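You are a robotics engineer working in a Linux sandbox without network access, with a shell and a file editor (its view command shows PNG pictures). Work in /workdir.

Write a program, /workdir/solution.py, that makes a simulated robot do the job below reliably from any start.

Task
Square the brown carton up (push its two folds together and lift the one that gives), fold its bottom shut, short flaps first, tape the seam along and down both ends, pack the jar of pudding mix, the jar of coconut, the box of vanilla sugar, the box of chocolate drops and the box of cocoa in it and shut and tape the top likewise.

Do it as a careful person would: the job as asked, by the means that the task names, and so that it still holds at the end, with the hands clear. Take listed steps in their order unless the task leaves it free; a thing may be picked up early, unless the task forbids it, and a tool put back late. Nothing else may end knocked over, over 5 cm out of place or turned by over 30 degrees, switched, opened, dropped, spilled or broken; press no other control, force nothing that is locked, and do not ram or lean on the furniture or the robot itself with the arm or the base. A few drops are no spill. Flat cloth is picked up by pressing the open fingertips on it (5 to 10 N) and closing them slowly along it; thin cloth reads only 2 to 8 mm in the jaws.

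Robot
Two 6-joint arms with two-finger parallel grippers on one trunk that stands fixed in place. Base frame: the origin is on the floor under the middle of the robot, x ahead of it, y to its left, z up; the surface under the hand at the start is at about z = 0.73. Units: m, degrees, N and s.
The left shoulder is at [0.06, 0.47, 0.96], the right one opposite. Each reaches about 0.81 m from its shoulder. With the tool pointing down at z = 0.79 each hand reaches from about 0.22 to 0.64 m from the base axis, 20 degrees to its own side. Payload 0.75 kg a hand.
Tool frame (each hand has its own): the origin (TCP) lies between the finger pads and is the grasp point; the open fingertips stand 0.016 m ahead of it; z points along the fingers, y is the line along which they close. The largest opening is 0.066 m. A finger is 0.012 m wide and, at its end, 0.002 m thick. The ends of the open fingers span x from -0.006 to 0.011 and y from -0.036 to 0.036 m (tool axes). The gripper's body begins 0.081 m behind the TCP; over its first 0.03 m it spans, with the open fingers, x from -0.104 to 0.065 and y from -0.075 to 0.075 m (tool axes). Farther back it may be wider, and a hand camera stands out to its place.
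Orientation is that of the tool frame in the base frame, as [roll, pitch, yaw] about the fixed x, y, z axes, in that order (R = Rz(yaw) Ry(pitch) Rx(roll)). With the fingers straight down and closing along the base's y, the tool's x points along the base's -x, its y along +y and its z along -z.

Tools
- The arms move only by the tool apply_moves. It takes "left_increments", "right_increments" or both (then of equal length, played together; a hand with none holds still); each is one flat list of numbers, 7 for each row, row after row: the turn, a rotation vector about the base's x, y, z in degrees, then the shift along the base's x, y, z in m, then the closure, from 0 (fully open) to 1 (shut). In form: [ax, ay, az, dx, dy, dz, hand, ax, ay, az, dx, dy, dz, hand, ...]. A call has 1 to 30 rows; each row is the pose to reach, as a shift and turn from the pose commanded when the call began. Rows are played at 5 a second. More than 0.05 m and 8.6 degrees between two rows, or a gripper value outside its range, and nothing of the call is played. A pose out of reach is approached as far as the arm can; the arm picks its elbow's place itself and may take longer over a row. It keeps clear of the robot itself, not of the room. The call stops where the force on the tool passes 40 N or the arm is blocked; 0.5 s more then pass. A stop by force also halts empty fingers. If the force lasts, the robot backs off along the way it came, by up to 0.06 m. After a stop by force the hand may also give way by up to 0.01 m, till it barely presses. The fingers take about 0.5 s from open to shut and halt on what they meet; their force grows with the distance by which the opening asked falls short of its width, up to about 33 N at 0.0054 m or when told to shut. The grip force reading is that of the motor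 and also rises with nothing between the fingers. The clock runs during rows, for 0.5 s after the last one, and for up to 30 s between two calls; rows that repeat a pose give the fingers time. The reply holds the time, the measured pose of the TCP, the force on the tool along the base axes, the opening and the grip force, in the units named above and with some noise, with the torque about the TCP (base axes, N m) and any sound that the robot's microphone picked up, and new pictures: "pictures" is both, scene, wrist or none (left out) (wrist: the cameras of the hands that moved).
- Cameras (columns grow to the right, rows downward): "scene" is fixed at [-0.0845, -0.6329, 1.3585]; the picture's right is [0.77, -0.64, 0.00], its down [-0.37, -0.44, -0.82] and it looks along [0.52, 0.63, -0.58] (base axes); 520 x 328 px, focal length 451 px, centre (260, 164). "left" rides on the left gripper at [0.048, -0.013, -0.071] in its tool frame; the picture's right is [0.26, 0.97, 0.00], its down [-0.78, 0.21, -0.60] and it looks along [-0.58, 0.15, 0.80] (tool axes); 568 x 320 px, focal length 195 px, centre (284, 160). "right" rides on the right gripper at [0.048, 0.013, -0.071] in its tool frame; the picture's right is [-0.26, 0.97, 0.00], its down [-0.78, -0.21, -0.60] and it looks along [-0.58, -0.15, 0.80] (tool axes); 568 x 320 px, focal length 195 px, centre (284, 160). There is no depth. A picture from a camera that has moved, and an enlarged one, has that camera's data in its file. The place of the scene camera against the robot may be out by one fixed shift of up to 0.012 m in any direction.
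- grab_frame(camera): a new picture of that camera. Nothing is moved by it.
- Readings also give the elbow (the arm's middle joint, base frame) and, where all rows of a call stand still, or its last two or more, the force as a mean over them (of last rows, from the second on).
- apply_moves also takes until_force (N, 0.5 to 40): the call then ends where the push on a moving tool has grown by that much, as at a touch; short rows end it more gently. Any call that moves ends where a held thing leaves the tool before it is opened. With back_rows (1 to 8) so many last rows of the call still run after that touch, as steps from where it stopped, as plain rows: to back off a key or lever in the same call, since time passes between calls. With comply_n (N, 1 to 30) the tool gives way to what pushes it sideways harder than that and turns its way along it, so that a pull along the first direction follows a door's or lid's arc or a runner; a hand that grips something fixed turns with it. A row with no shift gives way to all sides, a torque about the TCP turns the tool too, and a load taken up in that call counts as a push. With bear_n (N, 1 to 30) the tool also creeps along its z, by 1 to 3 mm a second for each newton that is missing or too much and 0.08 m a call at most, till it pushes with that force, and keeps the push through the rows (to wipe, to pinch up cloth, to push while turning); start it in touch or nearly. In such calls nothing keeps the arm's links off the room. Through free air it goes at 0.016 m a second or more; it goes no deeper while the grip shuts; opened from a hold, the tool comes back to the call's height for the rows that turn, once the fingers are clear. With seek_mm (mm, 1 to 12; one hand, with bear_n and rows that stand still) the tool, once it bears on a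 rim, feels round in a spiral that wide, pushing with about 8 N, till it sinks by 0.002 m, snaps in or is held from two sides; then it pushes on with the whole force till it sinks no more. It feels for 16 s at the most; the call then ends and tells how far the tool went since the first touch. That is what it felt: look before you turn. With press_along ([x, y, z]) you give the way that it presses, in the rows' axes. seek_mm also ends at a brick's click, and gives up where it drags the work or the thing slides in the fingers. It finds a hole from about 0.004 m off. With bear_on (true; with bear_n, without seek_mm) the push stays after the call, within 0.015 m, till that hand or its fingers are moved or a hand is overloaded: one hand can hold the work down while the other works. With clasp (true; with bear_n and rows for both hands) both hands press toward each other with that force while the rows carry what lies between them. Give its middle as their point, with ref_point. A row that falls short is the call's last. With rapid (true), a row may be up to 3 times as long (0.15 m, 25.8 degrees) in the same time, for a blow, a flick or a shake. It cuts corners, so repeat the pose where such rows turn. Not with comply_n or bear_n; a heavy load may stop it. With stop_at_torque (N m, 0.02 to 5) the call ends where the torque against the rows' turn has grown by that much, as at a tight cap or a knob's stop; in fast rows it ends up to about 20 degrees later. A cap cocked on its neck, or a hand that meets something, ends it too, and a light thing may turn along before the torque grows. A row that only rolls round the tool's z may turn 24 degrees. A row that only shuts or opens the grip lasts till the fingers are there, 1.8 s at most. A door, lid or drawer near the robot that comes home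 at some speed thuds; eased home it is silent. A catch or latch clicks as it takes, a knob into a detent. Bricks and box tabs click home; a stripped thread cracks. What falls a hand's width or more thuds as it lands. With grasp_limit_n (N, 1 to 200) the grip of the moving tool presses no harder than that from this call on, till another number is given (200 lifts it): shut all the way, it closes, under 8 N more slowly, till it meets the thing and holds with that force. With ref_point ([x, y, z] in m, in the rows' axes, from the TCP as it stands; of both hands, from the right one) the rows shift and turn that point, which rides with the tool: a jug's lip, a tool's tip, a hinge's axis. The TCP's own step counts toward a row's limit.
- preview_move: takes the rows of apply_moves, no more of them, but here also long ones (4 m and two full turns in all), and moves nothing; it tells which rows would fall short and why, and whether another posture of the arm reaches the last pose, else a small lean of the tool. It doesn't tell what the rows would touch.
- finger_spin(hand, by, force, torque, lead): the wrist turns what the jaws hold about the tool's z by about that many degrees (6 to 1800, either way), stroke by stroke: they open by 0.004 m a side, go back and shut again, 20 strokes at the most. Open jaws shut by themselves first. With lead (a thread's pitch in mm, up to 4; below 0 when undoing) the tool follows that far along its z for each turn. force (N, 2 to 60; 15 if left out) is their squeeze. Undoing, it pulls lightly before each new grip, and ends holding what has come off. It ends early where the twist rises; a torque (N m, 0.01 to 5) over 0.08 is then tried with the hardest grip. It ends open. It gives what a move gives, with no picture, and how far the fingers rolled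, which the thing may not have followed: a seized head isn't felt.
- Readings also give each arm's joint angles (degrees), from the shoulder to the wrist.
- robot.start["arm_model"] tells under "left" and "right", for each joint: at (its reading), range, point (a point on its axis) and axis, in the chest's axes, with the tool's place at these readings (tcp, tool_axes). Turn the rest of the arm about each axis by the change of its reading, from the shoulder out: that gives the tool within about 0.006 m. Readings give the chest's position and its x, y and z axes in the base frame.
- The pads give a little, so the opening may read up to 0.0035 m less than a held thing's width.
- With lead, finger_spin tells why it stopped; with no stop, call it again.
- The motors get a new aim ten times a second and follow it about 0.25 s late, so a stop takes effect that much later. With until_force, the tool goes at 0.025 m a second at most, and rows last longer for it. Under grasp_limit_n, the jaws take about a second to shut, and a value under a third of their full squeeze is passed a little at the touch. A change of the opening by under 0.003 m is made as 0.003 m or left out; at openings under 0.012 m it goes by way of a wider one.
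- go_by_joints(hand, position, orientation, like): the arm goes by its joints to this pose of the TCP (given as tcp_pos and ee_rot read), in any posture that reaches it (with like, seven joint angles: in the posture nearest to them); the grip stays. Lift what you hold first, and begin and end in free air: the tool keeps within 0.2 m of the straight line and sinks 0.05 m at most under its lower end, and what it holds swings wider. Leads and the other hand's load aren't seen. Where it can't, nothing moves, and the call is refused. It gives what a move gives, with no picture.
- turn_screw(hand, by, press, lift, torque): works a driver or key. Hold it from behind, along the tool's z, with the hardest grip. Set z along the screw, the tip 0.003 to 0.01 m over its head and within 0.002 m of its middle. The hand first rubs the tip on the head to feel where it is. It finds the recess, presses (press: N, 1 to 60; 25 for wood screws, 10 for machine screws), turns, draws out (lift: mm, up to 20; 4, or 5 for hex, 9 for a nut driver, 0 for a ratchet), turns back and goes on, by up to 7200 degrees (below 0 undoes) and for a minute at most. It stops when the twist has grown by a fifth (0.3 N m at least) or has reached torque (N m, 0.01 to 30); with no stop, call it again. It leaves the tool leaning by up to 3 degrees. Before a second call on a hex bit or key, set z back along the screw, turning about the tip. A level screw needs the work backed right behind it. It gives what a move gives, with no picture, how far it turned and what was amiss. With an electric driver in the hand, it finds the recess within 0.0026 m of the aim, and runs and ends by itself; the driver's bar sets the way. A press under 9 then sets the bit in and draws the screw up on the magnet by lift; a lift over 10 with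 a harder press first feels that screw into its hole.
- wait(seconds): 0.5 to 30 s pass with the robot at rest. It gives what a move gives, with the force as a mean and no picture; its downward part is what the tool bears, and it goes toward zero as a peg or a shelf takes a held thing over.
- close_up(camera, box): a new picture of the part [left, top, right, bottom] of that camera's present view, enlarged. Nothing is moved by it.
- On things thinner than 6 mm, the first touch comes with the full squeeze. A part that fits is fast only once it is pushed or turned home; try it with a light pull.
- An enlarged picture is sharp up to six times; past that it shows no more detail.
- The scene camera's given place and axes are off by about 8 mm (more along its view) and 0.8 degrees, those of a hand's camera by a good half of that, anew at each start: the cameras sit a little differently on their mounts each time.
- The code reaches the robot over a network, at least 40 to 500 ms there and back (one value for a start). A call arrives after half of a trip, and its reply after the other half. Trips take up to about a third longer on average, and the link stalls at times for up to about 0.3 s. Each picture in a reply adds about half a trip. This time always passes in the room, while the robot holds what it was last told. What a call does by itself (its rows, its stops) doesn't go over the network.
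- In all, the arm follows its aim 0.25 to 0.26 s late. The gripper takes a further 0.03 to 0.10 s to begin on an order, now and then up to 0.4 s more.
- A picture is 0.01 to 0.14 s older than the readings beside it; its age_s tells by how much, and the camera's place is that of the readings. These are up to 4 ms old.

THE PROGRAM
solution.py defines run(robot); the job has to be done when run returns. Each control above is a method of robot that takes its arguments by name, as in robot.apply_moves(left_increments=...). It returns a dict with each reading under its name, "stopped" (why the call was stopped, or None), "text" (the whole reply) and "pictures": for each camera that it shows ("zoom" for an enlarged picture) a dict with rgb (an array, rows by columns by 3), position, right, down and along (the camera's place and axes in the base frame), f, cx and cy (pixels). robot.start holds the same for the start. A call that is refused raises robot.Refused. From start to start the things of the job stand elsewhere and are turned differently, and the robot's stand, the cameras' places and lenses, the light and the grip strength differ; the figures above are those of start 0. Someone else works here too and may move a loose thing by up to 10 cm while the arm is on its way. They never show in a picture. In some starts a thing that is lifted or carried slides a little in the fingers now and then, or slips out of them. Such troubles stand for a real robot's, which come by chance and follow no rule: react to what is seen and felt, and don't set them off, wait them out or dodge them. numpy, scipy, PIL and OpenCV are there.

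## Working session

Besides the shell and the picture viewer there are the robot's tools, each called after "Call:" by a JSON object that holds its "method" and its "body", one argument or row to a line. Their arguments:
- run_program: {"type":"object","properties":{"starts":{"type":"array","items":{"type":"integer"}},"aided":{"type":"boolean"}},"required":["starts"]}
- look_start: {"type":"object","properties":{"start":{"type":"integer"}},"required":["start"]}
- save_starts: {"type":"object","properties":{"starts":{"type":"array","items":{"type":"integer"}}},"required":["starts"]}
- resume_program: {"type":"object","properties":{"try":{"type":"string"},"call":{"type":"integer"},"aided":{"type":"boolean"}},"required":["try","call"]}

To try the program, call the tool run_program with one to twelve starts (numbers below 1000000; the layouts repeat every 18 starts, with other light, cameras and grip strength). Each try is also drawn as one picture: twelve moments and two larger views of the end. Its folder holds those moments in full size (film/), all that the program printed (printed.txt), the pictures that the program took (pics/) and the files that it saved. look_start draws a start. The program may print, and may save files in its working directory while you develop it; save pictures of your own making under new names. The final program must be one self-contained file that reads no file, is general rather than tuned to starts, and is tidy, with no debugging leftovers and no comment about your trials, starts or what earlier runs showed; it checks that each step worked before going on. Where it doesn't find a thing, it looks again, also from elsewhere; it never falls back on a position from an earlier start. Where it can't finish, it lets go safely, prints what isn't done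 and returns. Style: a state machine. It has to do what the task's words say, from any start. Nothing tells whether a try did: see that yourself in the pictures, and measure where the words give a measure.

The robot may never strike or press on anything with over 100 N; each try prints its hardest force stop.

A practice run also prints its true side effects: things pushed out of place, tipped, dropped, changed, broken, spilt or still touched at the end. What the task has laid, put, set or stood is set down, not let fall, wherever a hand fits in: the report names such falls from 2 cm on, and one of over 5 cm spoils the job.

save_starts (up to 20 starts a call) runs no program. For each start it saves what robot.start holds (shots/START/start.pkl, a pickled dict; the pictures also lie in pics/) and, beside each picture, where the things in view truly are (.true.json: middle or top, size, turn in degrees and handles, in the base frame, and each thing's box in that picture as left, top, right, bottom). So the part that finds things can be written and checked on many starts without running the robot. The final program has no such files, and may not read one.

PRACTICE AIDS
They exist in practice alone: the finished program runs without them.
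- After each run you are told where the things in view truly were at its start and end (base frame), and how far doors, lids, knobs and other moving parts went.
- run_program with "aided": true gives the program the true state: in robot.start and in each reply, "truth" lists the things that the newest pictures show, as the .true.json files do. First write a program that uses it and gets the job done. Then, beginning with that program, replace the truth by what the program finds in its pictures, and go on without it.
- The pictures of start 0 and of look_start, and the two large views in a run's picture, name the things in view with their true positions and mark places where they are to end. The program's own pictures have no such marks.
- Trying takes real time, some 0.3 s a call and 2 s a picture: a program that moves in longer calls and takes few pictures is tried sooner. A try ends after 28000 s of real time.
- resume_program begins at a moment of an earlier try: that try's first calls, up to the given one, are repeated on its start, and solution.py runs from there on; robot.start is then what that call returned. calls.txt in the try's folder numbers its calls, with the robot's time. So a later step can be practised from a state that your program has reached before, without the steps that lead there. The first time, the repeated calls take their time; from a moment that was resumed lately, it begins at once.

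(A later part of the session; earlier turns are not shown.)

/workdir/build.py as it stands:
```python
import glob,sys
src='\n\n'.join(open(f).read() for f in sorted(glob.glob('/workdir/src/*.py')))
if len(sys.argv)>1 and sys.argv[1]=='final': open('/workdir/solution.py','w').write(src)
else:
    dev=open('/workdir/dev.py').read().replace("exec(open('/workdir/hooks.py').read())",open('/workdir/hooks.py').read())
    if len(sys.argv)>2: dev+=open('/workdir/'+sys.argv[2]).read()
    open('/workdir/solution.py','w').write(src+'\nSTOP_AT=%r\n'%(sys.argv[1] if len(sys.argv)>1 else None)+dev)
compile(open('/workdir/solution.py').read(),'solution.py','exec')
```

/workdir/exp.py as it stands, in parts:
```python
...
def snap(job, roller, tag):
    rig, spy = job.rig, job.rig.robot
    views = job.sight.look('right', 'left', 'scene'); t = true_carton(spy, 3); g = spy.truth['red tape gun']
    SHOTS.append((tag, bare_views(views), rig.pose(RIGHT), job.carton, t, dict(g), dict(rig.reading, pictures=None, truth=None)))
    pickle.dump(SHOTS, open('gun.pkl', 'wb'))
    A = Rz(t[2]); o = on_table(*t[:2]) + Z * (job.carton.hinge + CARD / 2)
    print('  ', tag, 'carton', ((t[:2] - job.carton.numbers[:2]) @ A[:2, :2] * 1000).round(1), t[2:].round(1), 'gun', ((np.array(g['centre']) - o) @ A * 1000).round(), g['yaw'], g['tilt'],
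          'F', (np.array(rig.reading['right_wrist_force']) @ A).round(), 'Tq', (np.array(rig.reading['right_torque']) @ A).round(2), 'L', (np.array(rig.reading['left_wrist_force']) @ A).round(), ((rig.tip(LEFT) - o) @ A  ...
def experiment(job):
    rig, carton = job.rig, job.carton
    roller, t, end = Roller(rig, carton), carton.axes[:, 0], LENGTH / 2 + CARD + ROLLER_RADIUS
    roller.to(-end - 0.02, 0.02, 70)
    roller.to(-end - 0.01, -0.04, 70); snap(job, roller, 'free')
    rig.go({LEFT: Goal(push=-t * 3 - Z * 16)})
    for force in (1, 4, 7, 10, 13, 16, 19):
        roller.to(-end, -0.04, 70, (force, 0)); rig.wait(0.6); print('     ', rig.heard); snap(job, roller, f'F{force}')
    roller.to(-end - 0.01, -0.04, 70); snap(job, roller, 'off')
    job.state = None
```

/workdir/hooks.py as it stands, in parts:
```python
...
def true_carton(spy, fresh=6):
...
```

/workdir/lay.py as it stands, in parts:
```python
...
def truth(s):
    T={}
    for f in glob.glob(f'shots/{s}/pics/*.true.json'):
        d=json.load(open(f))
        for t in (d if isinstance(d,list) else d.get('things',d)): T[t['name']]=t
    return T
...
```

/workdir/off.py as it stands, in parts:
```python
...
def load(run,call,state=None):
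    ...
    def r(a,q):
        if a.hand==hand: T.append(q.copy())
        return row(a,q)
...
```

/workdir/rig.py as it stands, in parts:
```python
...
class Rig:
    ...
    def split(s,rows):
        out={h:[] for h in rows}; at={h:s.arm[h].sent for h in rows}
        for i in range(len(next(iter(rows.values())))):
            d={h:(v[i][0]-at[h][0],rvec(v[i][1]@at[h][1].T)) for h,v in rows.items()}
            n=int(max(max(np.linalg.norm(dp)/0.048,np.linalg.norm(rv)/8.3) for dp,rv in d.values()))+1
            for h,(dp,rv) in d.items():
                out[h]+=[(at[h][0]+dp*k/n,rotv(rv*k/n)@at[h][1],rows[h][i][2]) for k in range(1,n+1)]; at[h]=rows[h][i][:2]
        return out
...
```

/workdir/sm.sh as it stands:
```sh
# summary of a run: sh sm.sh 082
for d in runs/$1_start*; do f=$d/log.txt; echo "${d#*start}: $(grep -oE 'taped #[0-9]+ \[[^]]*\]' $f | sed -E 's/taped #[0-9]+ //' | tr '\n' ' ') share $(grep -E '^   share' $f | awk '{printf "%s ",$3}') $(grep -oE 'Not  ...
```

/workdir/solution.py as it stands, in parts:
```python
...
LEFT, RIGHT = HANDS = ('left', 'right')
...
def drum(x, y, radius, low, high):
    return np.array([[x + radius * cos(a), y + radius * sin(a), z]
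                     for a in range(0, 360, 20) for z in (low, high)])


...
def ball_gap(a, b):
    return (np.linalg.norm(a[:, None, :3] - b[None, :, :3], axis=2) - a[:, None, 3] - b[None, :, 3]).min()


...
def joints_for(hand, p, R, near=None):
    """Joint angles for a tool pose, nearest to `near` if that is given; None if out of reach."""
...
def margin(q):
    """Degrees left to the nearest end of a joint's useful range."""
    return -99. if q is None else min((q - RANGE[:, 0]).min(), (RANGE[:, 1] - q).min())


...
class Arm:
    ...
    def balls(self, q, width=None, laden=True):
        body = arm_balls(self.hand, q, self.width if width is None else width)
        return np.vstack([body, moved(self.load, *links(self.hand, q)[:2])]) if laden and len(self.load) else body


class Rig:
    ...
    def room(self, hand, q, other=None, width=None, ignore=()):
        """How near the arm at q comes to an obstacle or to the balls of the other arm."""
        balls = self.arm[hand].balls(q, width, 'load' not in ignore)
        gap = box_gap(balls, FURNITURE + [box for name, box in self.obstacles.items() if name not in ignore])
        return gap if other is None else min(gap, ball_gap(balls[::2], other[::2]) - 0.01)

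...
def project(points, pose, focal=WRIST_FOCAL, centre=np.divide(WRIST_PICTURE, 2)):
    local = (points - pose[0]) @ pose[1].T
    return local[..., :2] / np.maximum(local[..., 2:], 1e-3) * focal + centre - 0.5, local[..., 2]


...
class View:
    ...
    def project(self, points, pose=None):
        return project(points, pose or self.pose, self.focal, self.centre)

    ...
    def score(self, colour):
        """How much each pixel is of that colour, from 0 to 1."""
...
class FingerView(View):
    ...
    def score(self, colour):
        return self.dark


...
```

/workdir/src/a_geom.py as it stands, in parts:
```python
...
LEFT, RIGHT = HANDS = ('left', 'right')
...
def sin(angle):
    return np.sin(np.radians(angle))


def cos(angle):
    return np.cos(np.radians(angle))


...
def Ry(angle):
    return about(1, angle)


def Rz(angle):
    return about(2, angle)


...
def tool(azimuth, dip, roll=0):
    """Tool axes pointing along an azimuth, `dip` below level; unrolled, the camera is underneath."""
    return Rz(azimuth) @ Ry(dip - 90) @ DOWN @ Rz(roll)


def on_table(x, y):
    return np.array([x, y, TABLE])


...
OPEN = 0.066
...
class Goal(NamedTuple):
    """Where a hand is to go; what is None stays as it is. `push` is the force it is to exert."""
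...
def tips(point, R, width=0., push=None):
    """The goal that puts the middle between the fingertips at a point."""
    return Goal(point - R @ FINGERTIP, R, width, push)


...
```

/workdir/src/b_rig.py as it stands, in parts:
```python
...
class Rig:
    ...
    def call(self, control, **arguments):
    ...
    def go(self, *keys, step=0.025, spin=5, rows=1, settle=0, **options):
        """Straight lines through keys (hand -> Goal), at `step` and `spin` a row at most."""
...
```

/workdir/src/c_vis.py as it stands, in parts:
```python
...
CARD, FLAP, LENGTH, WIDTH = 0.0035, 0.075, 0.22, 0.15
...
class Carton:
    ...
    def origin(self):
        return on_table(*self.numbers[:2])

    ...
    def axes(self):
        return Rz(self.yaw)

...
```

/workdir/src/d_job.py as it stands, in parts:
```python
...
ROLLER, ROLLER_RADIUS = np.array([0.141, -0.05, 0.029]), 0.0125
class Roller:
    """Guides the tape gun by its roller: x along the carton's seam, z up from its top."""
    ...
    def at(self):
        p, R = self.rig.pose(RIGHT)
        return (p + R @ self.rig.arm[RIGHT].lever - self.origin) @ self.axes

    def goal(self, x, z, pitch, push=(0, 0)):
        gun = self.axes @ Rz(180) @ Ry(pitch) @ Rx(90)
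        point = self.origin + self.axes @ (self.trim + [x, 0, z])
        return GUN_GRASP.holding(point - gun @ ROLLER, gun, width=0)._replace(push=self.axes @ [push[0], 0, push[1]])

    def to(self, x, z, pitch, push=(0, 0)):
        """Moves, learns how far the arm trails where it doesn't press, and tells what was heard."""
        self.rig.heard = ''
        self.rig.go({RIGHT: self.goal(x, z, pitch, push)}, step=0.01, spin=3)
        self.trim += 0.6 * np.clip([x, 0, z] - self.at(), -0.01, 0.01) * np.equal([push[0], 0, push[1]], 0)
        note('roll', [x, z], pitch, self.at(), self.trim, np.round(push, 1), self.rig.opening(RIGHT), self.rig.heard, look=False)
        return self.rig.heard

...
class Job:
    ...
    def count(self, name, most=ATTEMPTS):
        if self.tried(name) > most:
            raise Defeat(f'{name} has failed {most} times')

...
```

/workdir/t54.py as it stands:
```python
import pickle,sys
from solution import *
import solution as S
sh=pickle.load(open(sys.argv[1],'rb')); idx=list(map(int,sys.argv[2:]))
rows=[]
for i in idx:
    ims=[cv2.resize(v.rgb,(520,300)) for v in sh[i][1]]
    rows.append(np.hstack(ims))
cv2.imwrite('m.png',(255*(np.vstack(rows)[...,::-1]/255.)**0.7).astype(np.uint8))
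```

View /workdir/m.png

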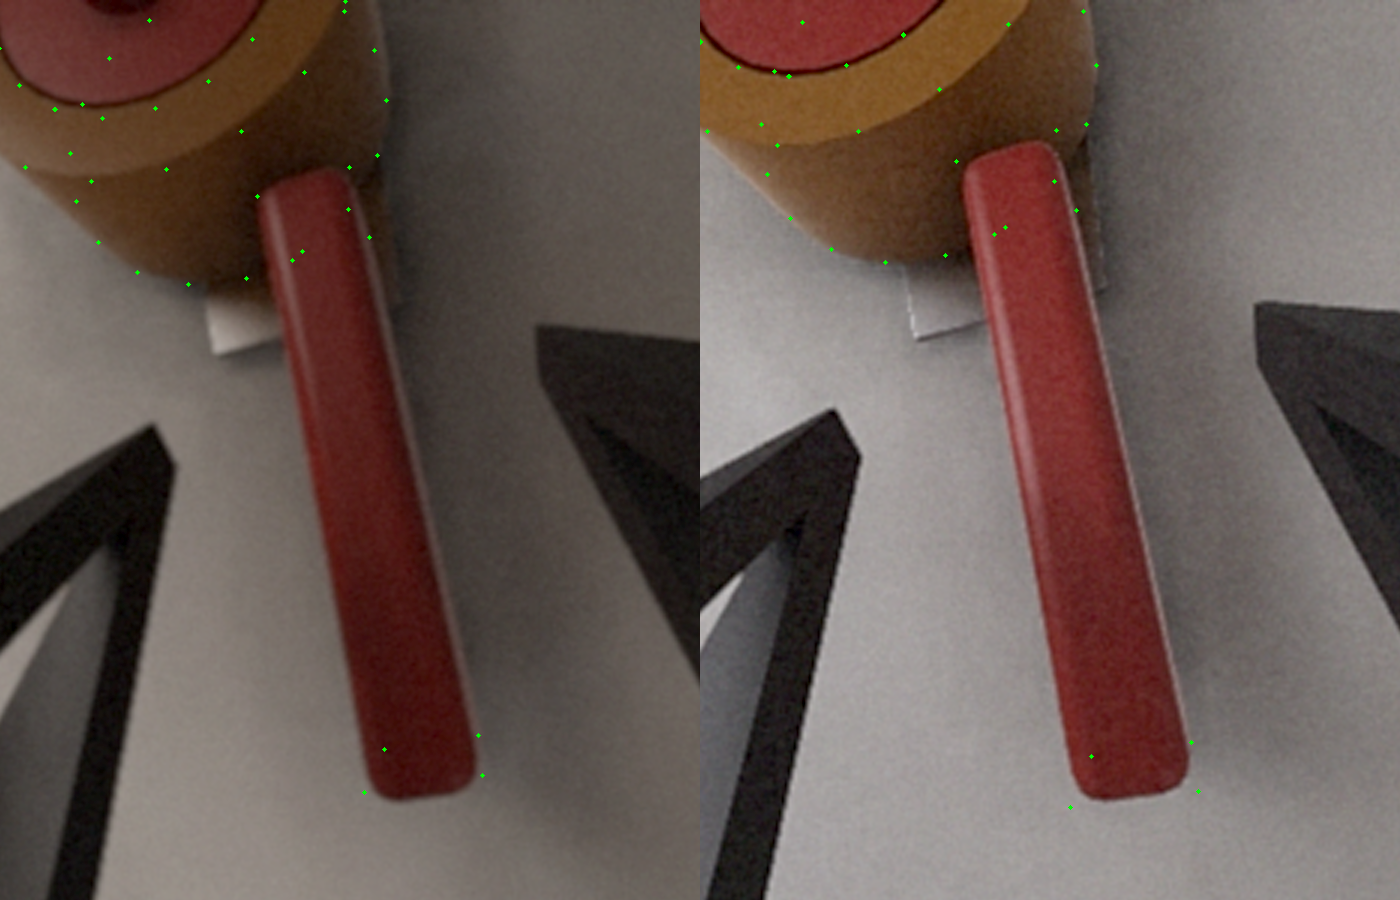

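```bash
cd /workdir && cat > t57.py <<'E'
import re,glob,sys,numpy as np
out=[]
for d in sorted(glob.glob(f'runs/{sys.argv[1]}_start*')):
    txt=open(d+'/log.txt').read(); segs=txt.split('== hold_shut call')
    for pre,seg in zip(segs,segs[1:]):
        m=re.findall(r'measured #\d+ (\w+).*? q \S+ \[([^]]*)\] \[([^]]*)\] err \[([^]]*)\]',pre)[-1]
        yaw=float(m[2].split()[0]); err=np.array(m[3].split(),float); n=np.array([-np.sin(np.radians(yaw)),np.cos(np.radians(yaw))])
        g=re.findall(r'gun off \(gun axes\) \[([^]]*)\] (\S+) (\S+) model (\S+) (\S+)',seg)
        def f(g,p):
            off=np.array(g[0].split(),float); dy=float(g[3])-float(g[1]); dt=float(g[4])-float(g[2]); p=np.radians(p)
            d1=dy*np.cos(p); return off,d1,dt
        off,d1,dt=f(g[0],69)
        lat=off[2]+141*np.radians(d1)+err[:2]@n-0.14*np.radians(err[2])*1000
        t=seg.split('== tape call')[1].split('\n== ')[0]
        first=[l for l in t.split('\n') if '[13 0]' in l]; res=re.findall(r'taped #\d+ (\[[^]]*\])',t) or ['X']
        o2,d2,dt2=f(g[1],45)
        out.append((lat,f"{d[-2:]} {m[0][:3]} lat {lat:5.1f} delta {d1:4.1f} tilt {dt:3.0f} z {off[2]+err[:2]@n:5.1f} x {off[0]:4.1f} y {off[1]:4.1f} rips1 {sum(l.count('rip') for l in first)} {res[0]:12s} after: delta {d2:4.1f} tilt {dt2:3.0f} z {o2[2]+err[:2]@n:5.1f} x {o2[0]:4.1f}"))
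for l in sorted(out): print(l[1])
E
python t57.py 082
```

```text
27 bot lat -12.7 delta -2.9 tilt  -3 z  -6.6 x  0.0 y  3.5 rips1 3 [ 3 10  2]   after: delta -3.5 tilt  -1 z  -2.9 x  6.4
19 bot lat -10.4 delta -1.8 tilt  -2 z  -4.6 x -0.5 y -2.5 rips1 1 [3 9 2]      after: delta -2.1 tilt  -1 z  -8.5 x  7.0
21 upr lat -10.3 delta -1.8 tilt  -1 z  -7.6 x -3.2 y -4.2 rips1 4 [4 9 4]      after: delta -2.8 tilt  -1 z  -4.6 x  1.4
21 bot lat  -6.3 delta -0.7 tilt  -1 z  -5.0 x -4.1 y -4.0 rips1 3 [ 3 10  2]   after: delta -2.1 tilt  -1 z  -1.4 x  0.6
35 upr lat  -4.8 delta -0.7 tilt  -1 z  -3.7 x -1.2 y  2.6 rips1 4 [4 7 3]      after: delta -0.7 tilt   0 z  -4.1 x  5.9
30 upr lat  -4.0 delta -0.4 tilt   0 z  -4.3 x  2.3 y -5.4 rips1 3 [ 3 10  2]   after: delta -0.7 tilt  -1 z   6.5 x 12.5
34 bot lat  -2.5 delta  0.7 tilt   1 z  -2.3 x -3.9 y -5.2 rips1 2 [ 2 10  2]   after: delta  0.7 tilt   1 z  -3.3 x  0.4
28 bot lat  -0.8 delta -0.4 tilt  -1 z   2.0 x -6.7 y -3.9 rips1 3 [ 3 11  3]   after: delta -0.7 tilt   0 z  -0.7 x -1.9
27 upr lat  -0.5 delta -0.4 tilt   0 z  -0.8 x -0.7 y  3.6 rips1 3 [ 3 10  4]   after: delta -0.7 tilt   1 z   2.2 x  6.2
31 bot lat   0.1 delta  0.4 tilt   0 z  -0.3 x -0.1 y -5.7 rips1 1 X            after: delta  4.9 tilt   3 z   9.9 x  2.0
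34 upr lat   3.3 delta  1.8 tilt   2 z   0.1 x -1.0 y -4.7 rips1 3 [3 9 3]      after: delta  2.8 tilt  -2 z   2.9 x  3.0
29 upr lat   4.4 delta  1.4 tilt   1 z   1.6 x -0.2 y  2.6 rips1 4 [4 9 3]      after: delta  0.7 tilt   2 z   3.8 x  3.4
35 bot lat   5.1 delta  1.1 tilt   1 z   2.0 x -0.7 y  2.6 rips1 2 [ 2 10  2]   after: delta  0.7 tilt   1 z   2.1 x  5.0
25 bot lat   7.0 delta  1.1 tilt   2 z   2.9 x -2.9 y -9.6 rips1 2 [ 2 10  2]   after: delta  0.7 tilt   0 z   9.1 x -2.8
30 bot lat   7.4 delta  2.2 tilt   3 z   2.6 x  2.2 y -4.4 rips1 1 X            after: delta  1.4 tilt   1 z  15.9 x  9.1
31 bot lat   8.5 delta  2.5 tilt   2 z   3.1 x -0.2 y -5.7 rips1 2 [2 1 2]      after: delta  2.8 tilt   1 z   3.6 x  1.7
24 bot lat  11.2 delta  4.7 tilt   4 z  -0.9 x -2.9 y -0.9 rips1 3 [ 3 11  2]   after: delta -0.7 tilt   0 z  -2.1 x  3.8
31 bot lat  11.7 delta  3.2 tilt   2 z   5.5 x -1.5 y -4.7 rips1 1 X            after: delta 30.4 tilt  22 z  20.8 x  1.1
31 bot lat  13.1 delta  3.2 tilt   3 z   5.9 x -0.3 y -5.6 rips1 0 [0 0 0]      after: delta 14.1 tilt  12 z  20.4 x  5.2
32 upr lat  13.2 delta  4.3 tilt   4 z   3.8 x -5.1 y  4.1 rips1 4 [ 4 10  3]   after: delta  0.7 tilt   1 z   0.7 x  3.3
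24 bot lat  15.1 delta  5.7 tilt   5 z   1.5 x -2.0 y -1.7 rips1 1 [2 0 0]      after: delta  3.5 tilt   5 z   6.0 x 10.6
30 bot lat  15.2 delta  5.7 tilt   5 z  -0.1 x -4.5 y -4.7 rips1 0 [ 2 10  2]   after: delta -1.4 tilt   1 z   5.7 x  1.3
32 bot lat  15.2 delta  5.0 tilt   5 z   4.8 x -5.3 y  3.5 rips1 1 [2 8 2]      after: delta  1.4 tilt   1 z   4.1 x  8.7
19 upr lat  15.6 delta  5.7 tilt   5 z   2.2 x -4.5 y -3.6 rips1 4 [ 4 10  3]   after: delta  0.0 tilt   1 z  -2.9 x  1.1
24 upr lat  15.8 delta  6.1 tilt   5 z   0.3 x -2.8 y -1.8 rips1 4 [4 9 4]      after: delta -1.4 tilt  -3 z  -2.0 x  4.6
25 upr lat  15.9 delta  3.9 tilt   3 z   5.5 x -4.4 y -9.8 rips1 3 [3 7 0]      after: delta  2.1 tilt   2 z  11.7 x -3.6
25 bot lat  16.7 delta  3.9 tilt   3 z   4.8 x -3.6 y -8.6 rips1 1 [2 1 2]      after: delta  1.4 tilt   0 z  11.6 x  0.9
29 bot lat  17.8 delta  6.1 tilt   5 z   4.7 x -3.3 y  3.5 rips1 0 [2 7 2]      after: delta  0.0 tilt  -1 z   3.3 x  8.6
25 bot lat  18.0 delta  5.7 tilt   5 z   4.4 x -7.0 y -8.9 rips1 0 [3 1 0]      after: delta  2.1 tilt   2 z  10.6 x -1.5
25 upr lat  21.9 delta  6.5 tilt   6 z   4.6 x -5.6 y -9.0 rips1 1 [4 9 4]      after: delta  1.4 tilt   1 z   9.2 x -2.6
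28 bot lat  33.5 delta 10.4 tilt  10 z   9.9 x -8.7 y -4.9 rips1 0 [0 1 0]      after: delta 26.9 tilt  20 z  24.9 x -5.1
```

```bash
cd /workdir
python - <<'E'
s=open('/workdir/exp.py').read()
s=s[:s.index('def experiment')]+'''
def experiment(job):
    global GUN_GRASP
    rig, carton = job.rig, job.carton; g0 = GUN_GRASP
    GUN_GRASP = g0._replace(goal=Goal(g0.goal.p - Z * 0.002, Ry(3.5) @ g0.goal.R, 0.05))
    roller, t, end = Roller(rig, carton), carton.axes[:, 0], LENGTH / 2 + CARD + ROLLER_RADIUS
    roller.to(-end - 0.02, 0.02, 70); o = roller.origin.copy()
    for force, lat in ((4, 0), (6, 0), (8, 0), (10, 0), (10, 0.012), (10, 0.022), (10, -0.015), (10, -0.025), (10, 0)):
        roller.origin = o + carton.axes[:, 1] * lat
        roller.to(-end - 0.012, -0.045, 70); roller.to(-end - 0.006, -0.055, 70)
        h = roller.to(-end, -0.052, 70, (force, 0)) + roller.to(-end, 0, 70, (force, 0))
        tq = np.array(rig.reading['right_torque']) @ carton.axes[:, 1]
        rig.call('grab_frame', camera='scene'); c = true_carton(rig.robot, 1); g = rig.robot.truth['red tape gun']; A = Rz(c[2])
        print('PASS', force, lat, h, 'Tq', round(tq, 2), 'carton', ((c[:2] - carton.numbers[:2]) @ A[:2, :2] * 1000).round(1), c[2:].round(1), 'gun', ((np.array(g['centre']) - on_table(*c[:2])) @ A * 1000).round(), g['yaw'], g['tilt'])
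    roller.origin = o
    roller.to(-end - 0.012, 0.01, 70); roller.to(-0.15, 0.075, 70)
    rig.go({LEFT: tips(carton.at(0.085, 0, carton.hinge + 0.08), tool(carton.yaw + 180, 42), OPEN)}, step=0.012); snap(job, roller, 'approach')
    roller.to(-0.1, 0.12, 70); snap(job, roller, 'higher')
    job.state = None
'''
open('/workdir/exp.py','w').write(s)
E
python build.py None exp.py
```

```text
(no output)
```

Call:
{"method": "resume_program", "body": {
  "try": "082_start31",
  "call": 281,
  "aided": true
}}

```text
start 31: the program ran to its end; ended at 575 s after 57 calls; force stops 0; side effects: tape gun is still touched; picture: runs/084_start31/film.png
truly, at the start (base frame, m): brown carton middle [0.357, -0.221, 0.732], turned -65.0 degrees; jar of pudding mix middle [0.447, 0.21, 0.763], turned 8.0 degrees; brown carton inside top [0.316, -0.24, 0.808], turned -65.0 degrees; jar of coconut middle [0.365, 0.203, 0.763], turned 172.0 degrees; box of vanilla sugar middle [0.324, -0.023, 0.748], turned 168.0 degrees; box of chocolate drops middle [0.446, 0.015, 0.749], turned 99.0 degrees; box of cocoa middle [0.564, 0.204, 0.761], turned -123.0 degrees; brown carton back wall middle [0.42, -0.357, 0.741], turned to 178.0 degrees (shut 90.0, open 0.0); brown carton back top flap middle [0.501, -0.32, 0.741], turned to 0.0 degrees (shut 90.0, open 0.0); brown carton front top flap middle [0.437, -0.184, 0.732], turned to 0.0 degrees (shut 90.0, open 0.0); brown carton back bottom flap middle [0.339, -0.395, 0.741], turned to 0.0 degrees (shut 90.0, open 0.0); brown carton left top flap middle [0.419, -0.154, 0.738], turned to 0.0 degrees (shut 90.0, open 0.0); brown carton left wall middle [0.342, -0.189, 0.738], turned to 2.0 degrees (shut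 90.0, open 0.0); brown carton front bottom flap middle [0.276, -0.259, 0.732], turned to 0.0 degrees (shut 90.0, open 0.0); brown carton left bottom flap middle [0.265, -0.225, 0.738], turned to 0.0 degrees (shut 90.0, open 0.0); red tape gun middle [0.446, -0.644, 0.759], turned -1.0 degrees
truly, at the end (base frame, m): brown carton middle [0.373, -0.212, 0.856], turned -26.0 degrees; jar of pudding mix middle [0.46, 0.443, 0.763], turned 37.0 degrees; brown carton inside top [0.407, -0.144, 0.901], turned -26.0 degrees; jar of coconut middle [0.441, 0.323, 0.763], turned -169.0 degrees; box of vanilla sugar middle [0.321, 0.303, 0.748], turned -162.0 degrees; box of chocolate drops middle [0.542, 0.363, 0.749], turned 136.0 degrees; box of cocoa middle [0.459, 0.584, 0.761], turned -80.0 degrees; red tape gun middle [0.506, -0.201, 1.172], turned -29.0 degrees; brown carton left bottom flap middle [0.343, -0.114, 0.904], turned to 88.8 degrees (shut 90.0, open 0.0); brown carton front bottom flap middle [0.387, -0.185, 0.93], turned to 53.1 degrees (shut 90.0, open 0.0); brown carton back bottom flap middle [0.433, -0.105, 0.93], turned to 53.3 degrees (shut 90.0, open 0.0); brown carton left wall middle [0.31, -0.095, 0.856], turned to 87.5 degrees (shut 90.0, open 0.0); brown carton back wall middle [0.447, -0.077, 0.856], turned to 92.5 degrees (shut 90.0, open 0.0); brown carton right bottom flap middle [0.477, -0.176, 0.904], turned to 88.8 degrees (shut 90.0, open 0.0); brown carton left top flap middle [0.31, -0.095, 0.772], turned to -0.3 degrees (shut 90.0, open 0.0); brown carton right wall middle [0.51, -0.194, 0.856], turned to 87.5 degrees (shut 90.0, open 0.0)
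truly, parts that move: brown carton back wall turns from 90 (shut) to 0 (open) degrees: 178 at the start, 92.5 to 178 on the way, 92.5 at the end; brown carton back top flap turns from 90 (shut) to 0 (open) degrees: 0 at the start, 0 to 0 on the way, 0 at the end; brown carton front top flap turns from 90 (shut) to 0 (open) degrees: 0 at the start, -0.1 to 2.3 on the way, 1.8 at the end; brown carton back bottom flap turns from 90 (shut) to 0 (open) degrees: 0 at the start, 0 to 90.3 on the way, 53.3 at the end; brown carton left top flap turns from 90 (shut) to 0 (open) degrees: 0 at the start, -0.3 to 0 on the way, -0.3 at the end; brown carton left wall turns from 90 (shut) to 0 (open) degrees: 2 at the start, 2 to 87.5 on the way, 87.5 at the end; brown carton front bottom flap turns from 90 (shut) to 0 (open) degrees: 0 at the start, 0 to 90.3 on the way, 53.1 at the end; brown carton left bottom flap turns from 90 (shut) to 0 (open) degrees: 0 at the start, 0 to 90 on the way, 88.8 at the end
```

```bash
cd /workdir; grep -vE "^     #" runs/084_start31/log.txt | cut -c1-220; grep -E "^     #.*-126   0|\[-126  *0\]" runs/084_start31/log.txt; python t54.py runs/084_start31/gun.pkl 0 1
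```

```text
checkpoint distance [ 0.   10.98] clock 513.0
PASS 4 0  Tq 0.44 carton [8.5 1.7] [149.9   0.7] gun [-130.   -2.  324.] -31.0 90
PASS 6 0 heard: rip Tq 0.55 carton [12.2  3.4] [149.7   2.5] gun [-130.   -5.  324.] -30.0 90
PASS 8 0 heard: rip Tq 0.66 carton [13.7  3.1] [149.9   2.9] gun [-131.   -5.  321.] -31.0 90
PASS 10 0 heard: rip Tq 0.73 carton [14.6  2. ] [150.    3.2] gun [-129.   -2.  320.] -32.0 90
PASS 10 0.012 heard: rip Tq 0.69 carton [14.4  0.6] [150.    3.1] gun [-130.   10.  320.] -30.0 91
PASS 10 0.022  Tq 0.7 carton [14.4  1.1] [150.    3.2] gun [-129.   22.  320.] -31.0 91
PASS 10 -0.015 heard: rip Tq 0.66 carton [15.6 -0.6] [150.9   3. ] gun [-129.  -14.  319.] -30.0 91
PASS 10 -0.025  Tq 0.72 carton [15.9 -2. ] [152.5   2.4] gun [-131.  -18.  317.] -30.0 91
PASS 10 0 heard: rip Tq 0.86 carton [17.1 -4.8] [153.8   1.9] gun [-131.   11.  319.] -30.0 91
   approach carton [13.1 -4.8] [153.7   0.1] gun [-162.   13.  222.] -28.0 91 F [  9.  12. -14.] Tq [-0.34 -0.04  0.01] L [-1.  0. -7.] [72.  2. 79.]
   higher carton [13.1 -4.8] [153.7   0.1] gun [-111.    8.  264.] -30.0 90 F [ -3.  -2. -12.] Tq [-0.35 -0.04  0.01] L [-3.  1. -7.] [72.  2. 81.]
== END None call 338 t 575 real 164 cpu 1
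     #286 [-126  0] 70 [-122  -0  -3] [-4 -3 11] [4 0] 21.7 
     #291 [-126  0] 70 [-116  -1  -3] [-4 -3 13] [6 0] 21.9 heard: rip
     #296 [-126  0] 70 [-113  -2  -6] [-5 -2 12] [8 0] 21.9 heard: rip
     #301 [-126  0] 70 [-106  -2  -8] [-4 -1 13] [10 0] 22.2 heard: rip
     #306 [-126  0] 70 [-106  -3  -6] [-5 -0 13] [10 0] 22.1 heard: rip
     #311 [-126  0] 70 [-104  -0  -5] [-5 -0 13] [10 0] 22.1 
     #316 [-126  0] 70 [-104  -4  -5] [-4 0 12] [10 0] 22.2 heard: rip
     #321 [-126  0] 70 [-105  -1  -6] [-4 1 13] [10 0] 22.1 
     #326 [-126  0] 70 [-104  -2  -4] [-4 -1 15] [10 0] 22.1 heard: rip
```

View /workdir/m.png

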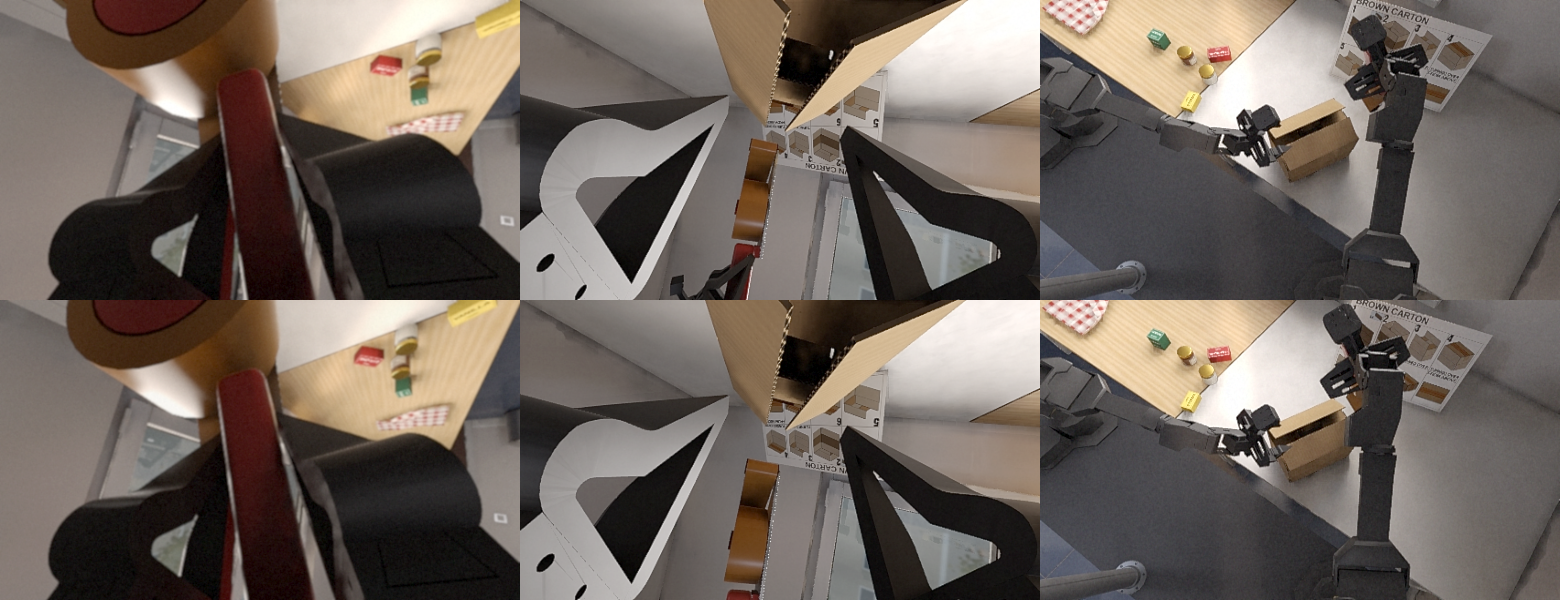

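```bash
cd /workdir
sh sm.sh 082 10 0 | cut -c1-150
cat > t58.py <<'E'
import pickle,sys
from solution import *
sh=pickle.load(open('runs/084_start31/gun.pkl','rb')); ims=[]
for tag,views,(p,R),carton,t,g,rd in sh:
    v=views[1]; G=R@GUN_GRASP.goal.R.T; o=p-G@GUN_GRASP.goal.p
    k=5; im=cv2.resize(v.rgb,None,fx=k,fy=k,interpolation=cv2.INTER_CUBIC); im=(255*(im/255.)**0.7).astype(np.uint8)
    sc=cv2.resize((np.dstack([v.score('tape'),v.score('red'),v.blind*0.5])*255).astype(np.uint8),None,fx=k,fy=k,interpolation=cv2.INTER_NEAREST)
    for part,col in ((drum(0.033,0.01,0.053,0.005,0.053),(0,255,0)),(drum(0.141,-0.05,0.0125,0.005,0.053),(0,255,255))):
        for u in v.project(o+part@G.T)[0]: cv2.circle(im,tuple(np.round(u*k+2).astype(int).tolist()),2,col,-1)
    ims+=[im[120*k:320*k,205*k:305*k:1],sc[120*k:320*k,205*k:305*k][:,::2]]
cv2.imwrite('m.png',np.hstack(ims)[...,::-1])
E
python t58.py
```

```text
19: [3 9 2] [ 4 10  3]  share 100.0 100.0  is packed t 1257 real 2189
21: [ 3 10  2] [4 9 4]  share 100.0 100.0  is packed t 1182 real 2048
24: [2 0 0] [ 3 11  2] [4 9 4]  share 0.0 100.0 100.0  is packed t 1404 real 2618
25: [3 1 0] [2 1 2] [ 2 10  2] [3 7 0] [4 9 4]  share 10.0 35.0 100.0 100.0 100.0  is packed t 1625 real 3235
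27: [ 3 10  2] [ 3 10  4]  share 100.0 100.0  is packed t 1282 real 2148
28: [0 1 0] [ 3 11  3]  share 0.0 100.0  Not done: packing the jar of pudding mix t 890 real 1450
29: [2 7 2] [4 9 3]  share 100.0 100.0  is packed t 1003 real 1889
30: [ 2 10  2] [ 3 10  2]  share 6.25 100.0 100.0  is packed t 1258 real 2282
31: [2 1 2] [0 0 0]  share 0.0 30.0 30.0 50.0  Not done: taping the bottom t 1004 real 1931
32: [2 8 2] [ 4 10  3]  share 100.0 100.0  is packed t 1112 real 1960
34: [ 2 10  2] [3 9 3]  share 100.0 100.0  is packed t 1030 real 1841
35: [ 2 10  2] [4 7 3]  share 100.0 100.0  is packed t 1152 real 2028
```

View /workdir/m.png

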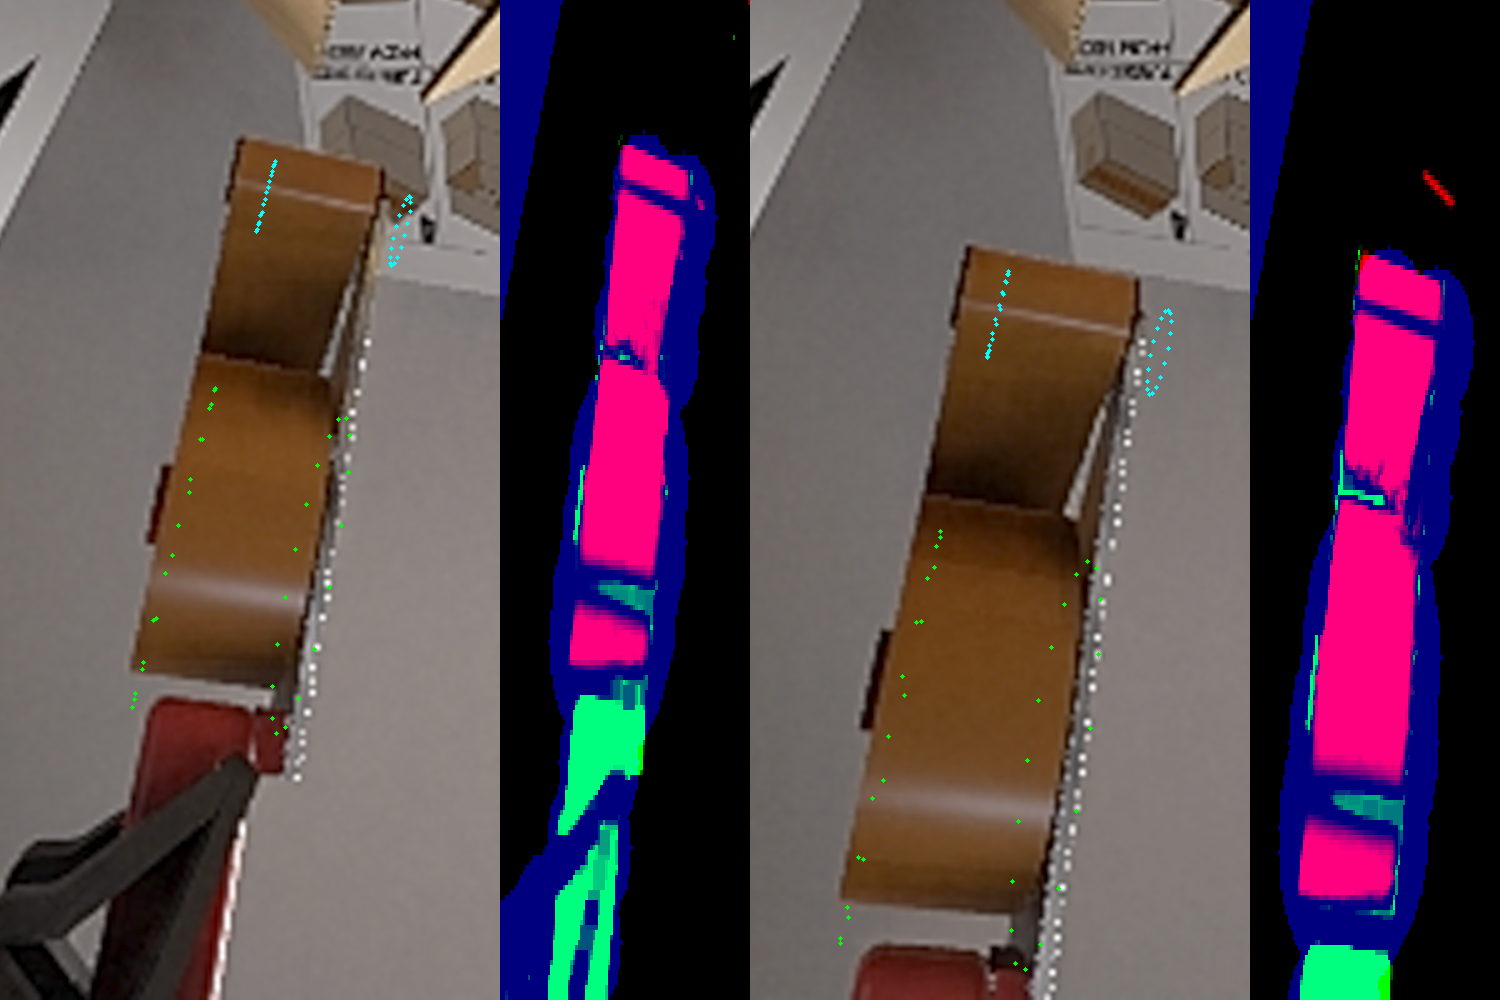

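```bash
cd /workdir && cat > t59.py <<'E'
from off import *
from solution import *
import re
for run in ('082_start31','082_start25','082_start28','082_start19'):
  calls=[int(c) for c in re.findall(r'== hold_shut call (\d+)',open(f'runs/{run}/log.txt').read())]
  for call in (calls[0],calls[-1]):
    job=load(run,call); rig=job.rig; c=job.carton; r=Roller(rig,c); print(run,c.rest,c.numbers[:3])
    for x,dip in ((0.085,42),(0.04,42),(0.03,42),(0.03,35),(0.02,35)):
        g=tips(c.at(x,0,c.hinge+0.002),tool(c.yaw+180,dip),0.028); q=joints_for(LEFT,g.p,g.R); L=rig.arm[LEFT].balls(q,0.028); o=[]
        for xs,z in ((-0.11,-0.05),(-0.11,0),(-0.095,0.01),(-0.065,0.01),(-0.045,0.01),(-0.025,0.01)):
            h=r.goal(xs,z,70); o.append(round(1000*ball_gap(L,rig.arm[RIGHT].balls(joints_for(RIGHT,h.p,h.R),0.022))))
        print('  ',x,dip,'margin',round(margin(q)),q.round(),'room',round(1000*rig.room(LEFT,q,None,0.028,['carton'])),o)
E
python t59.py 2>&1 | cut -c1-140 | head -50
```

```text
082_start31 bottom up [  0.42   -0.155 150.656]
   0.085 42 margin 29 [ 74.  41.  67. -48.  45.  72.] room 99 [85, 112, 108, 91, 82, 71]
   0.04 42 margin 21 [ 71.  49.  52. -42.  47.  62.] room 124 [48, 83, 84, 67, 53, 39]
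   0.03 42 margin 19 [ 70.  51.  48. -40.  48.  59.] room 121 [42, 78, 80, 60, 46, 29]
   0.03 35 margin 21 [ 71.  49.  57. -54.  42.  73.] room 122 [57, 91, 91, 76, 60, 40]
   0.02 35 margin 19 [ 70.  51.  53. -52.  43.  70.] room 121 [50, 86, 86, 69, 50, 30]
082_start31 bottom up [  0.398  -0.134 160.236]
   0.085 42 margin 28 [ 78.  42.  65. -50.  55.  82.] room 84 [85, 112, 108, 91, 82, 71]
   0.04 42 margin 22 [ 74.  48.  54. -47.  56.  74.] room 105 [48, 83, 84, 67, 53, 39]
   0.03 42 margin 20 [ 73.  50.  50. -46.  56.  72.] room 111 [42, 78, 80, 60, 46, 29]
   0.03 35 margin 22 [ 75.  48.  57. -58.  53.  83.] room 100 [57, 91, 91, 76, 60, 40]
   0.02 35 margin 20 [ 74.  50.  54. -57.  53.  81.] room 107 [50, 86, 86, 69, 50, 30]
082_start25 bottom up [  0.41   -0.155 150.952]
   0.085 42 margin 30 [ 75.  40.  68. -49.  45.  73.] room 93 [85, 112, 108, 91, 82, 71]
   0.04 42 margin 22 [ 72.  48.  54. -43.  48.  63.] room 118 [48, 83, 84, 67, 53, 39]
   0.03 42 margin 20 [ 71.  50.  50. -41.  49.  61.] room 122 [42, 78, 80, 60, 46, 29]
   0.03 35 margin 22 [ 72.  48.  58. -55.  43.  75.] room 114 [57, 91, 91, 76, 59, 40]
   0.02 35 margin 20 [ 71.  50.  54. -53.  43.  72.] room 121 [50, 86, 86, 69, 50, 30]
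082_start25 upright [  0.408  -0.16  146.876]
   0.085 42 margin 25 [ 74.  45.  74. -58.  35.  82.] room 48 [85, 112, 108, 91, 82, 71]
   0.04 42 margin 18 [ 71.  52.  60. -49.  37.  70.] room 84 [48, 83, 84, 67, 53, 39]
   0.03 42 margin 16 [ 70.  54.  56. -47.  38.  67.] room 92 [42, 78, 80, 60, 46, 29]
   0.03 35 margin 17 [ 71.  53.  62. -65.  34.  85.] room 83 [57, 91, 91, 76, 60, 40]
   0.02 35 margin 15 [ 71.  55.  59. -62.  34.  81.] room 90 [50, 86, 86, 69, 50, 30]
082_start28 bottom up [  0.409  -0.132 150.222]
   0.085 42 margin 34 [ 74.  36.  77. -51.  42.  76.] room 94 [85, 112, 108, 91, 82, 71]
   0.04 42 margin 28 [ 71.  42.  64. -46.  43.  67.] room 118 [48, 83, 84, 67, 53, 39]
   0.03 42 margin 26 [ 70.  44.  61. -44.  44.  65.] room 124 [42, 78, 80, 60, 46, 29]
   0.03 35 margin 27 [ 71.  43.  68. -59.  39.  80.] room 114 [57, 91, 91, 76, 60, 40]
   0.02 35 margin 26 [ 70.  44.  65. -58.  39.  77.] room 121 [50, 86, 86, 69, 50, 30]
082_start28 bottom up [  0.405  -0.117 141.157]
   0.085 42 margin 41 [ 70.  29.  89. -53.  29.  71.] room 100 [85, 112, 108, 91, 82, 71]
   0.04 42 margin 34 [ 68.  36.  77. -44.  31.  60.] room 123 [48, 83, 84, 67, 53, 39]
   0.03 42 margin 33 [ 67.  37.  74. -42.  32.  57.] room 129 [42, 78, 80, 60, 46, 29]
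   0.03 35 margin 34 [ 68.  36.  80. -64.  26.  79.] room 120 [57, 91, 91, 76, 60, 40]
   0.02 35 margin 32 [ 67.  38.  77. -61.  27.  76.] room 126 [50, 86, 86, 69, 50, 30]
082_start19 bottom up [  0.416  -0.155 149.637]
   0.085 42 margin 30 [ 74.  40.  69. -48.  43.  71.] room 98 [85, 112, 108, 91, 82, 71]
   0.04 42 margin 22 [ 71.  48.  54. -42.  46.  61.] room 123 [48, 83, 84, 67, 53, 39]
   0.03 42 margin 20 [ 70.  50.  50. -40.  47.  59.] room 122 [42, 78, 80, 60, 46, 29]
   0.03 35 margin 22 [ 71.  48.  58. -55.  41.  73.] room 120 [57, 91, 91, 76, 60, 40]
   0.02 35 margin 20 [ 70.  50.  54. -53.  42.  70.] room 122 [50, 86, 86, 69, 50, 30]
082_start19 upright [  0.413  -0.157 146.602]
   0.085 42 margin 25 [ 73.  45.  75. -58.  34.  82.] room 52 [85, 112, 108, 91, 82, 71]
   0.04 42 margin 18 [ 70.  52.  60. -49.  36.  69.] room 89 [48, 83, 84, 67, 53, 39]
   0.03 42 margin 16 [ 70.  54.  57. -47.  37.  66.] room 96 [42, 78, 80, 60, 46, 29]
   0.03 35 margin 17 [ 71.  53.  63. -65.  33.  85.] room 87 [57, 91, 91, 76, 60, 40]
   0.02 35 margin 15 [ 70.  55.  59. -63.  33.  81.] room 94 [50, 86, 86, 69, 50, 30]
```

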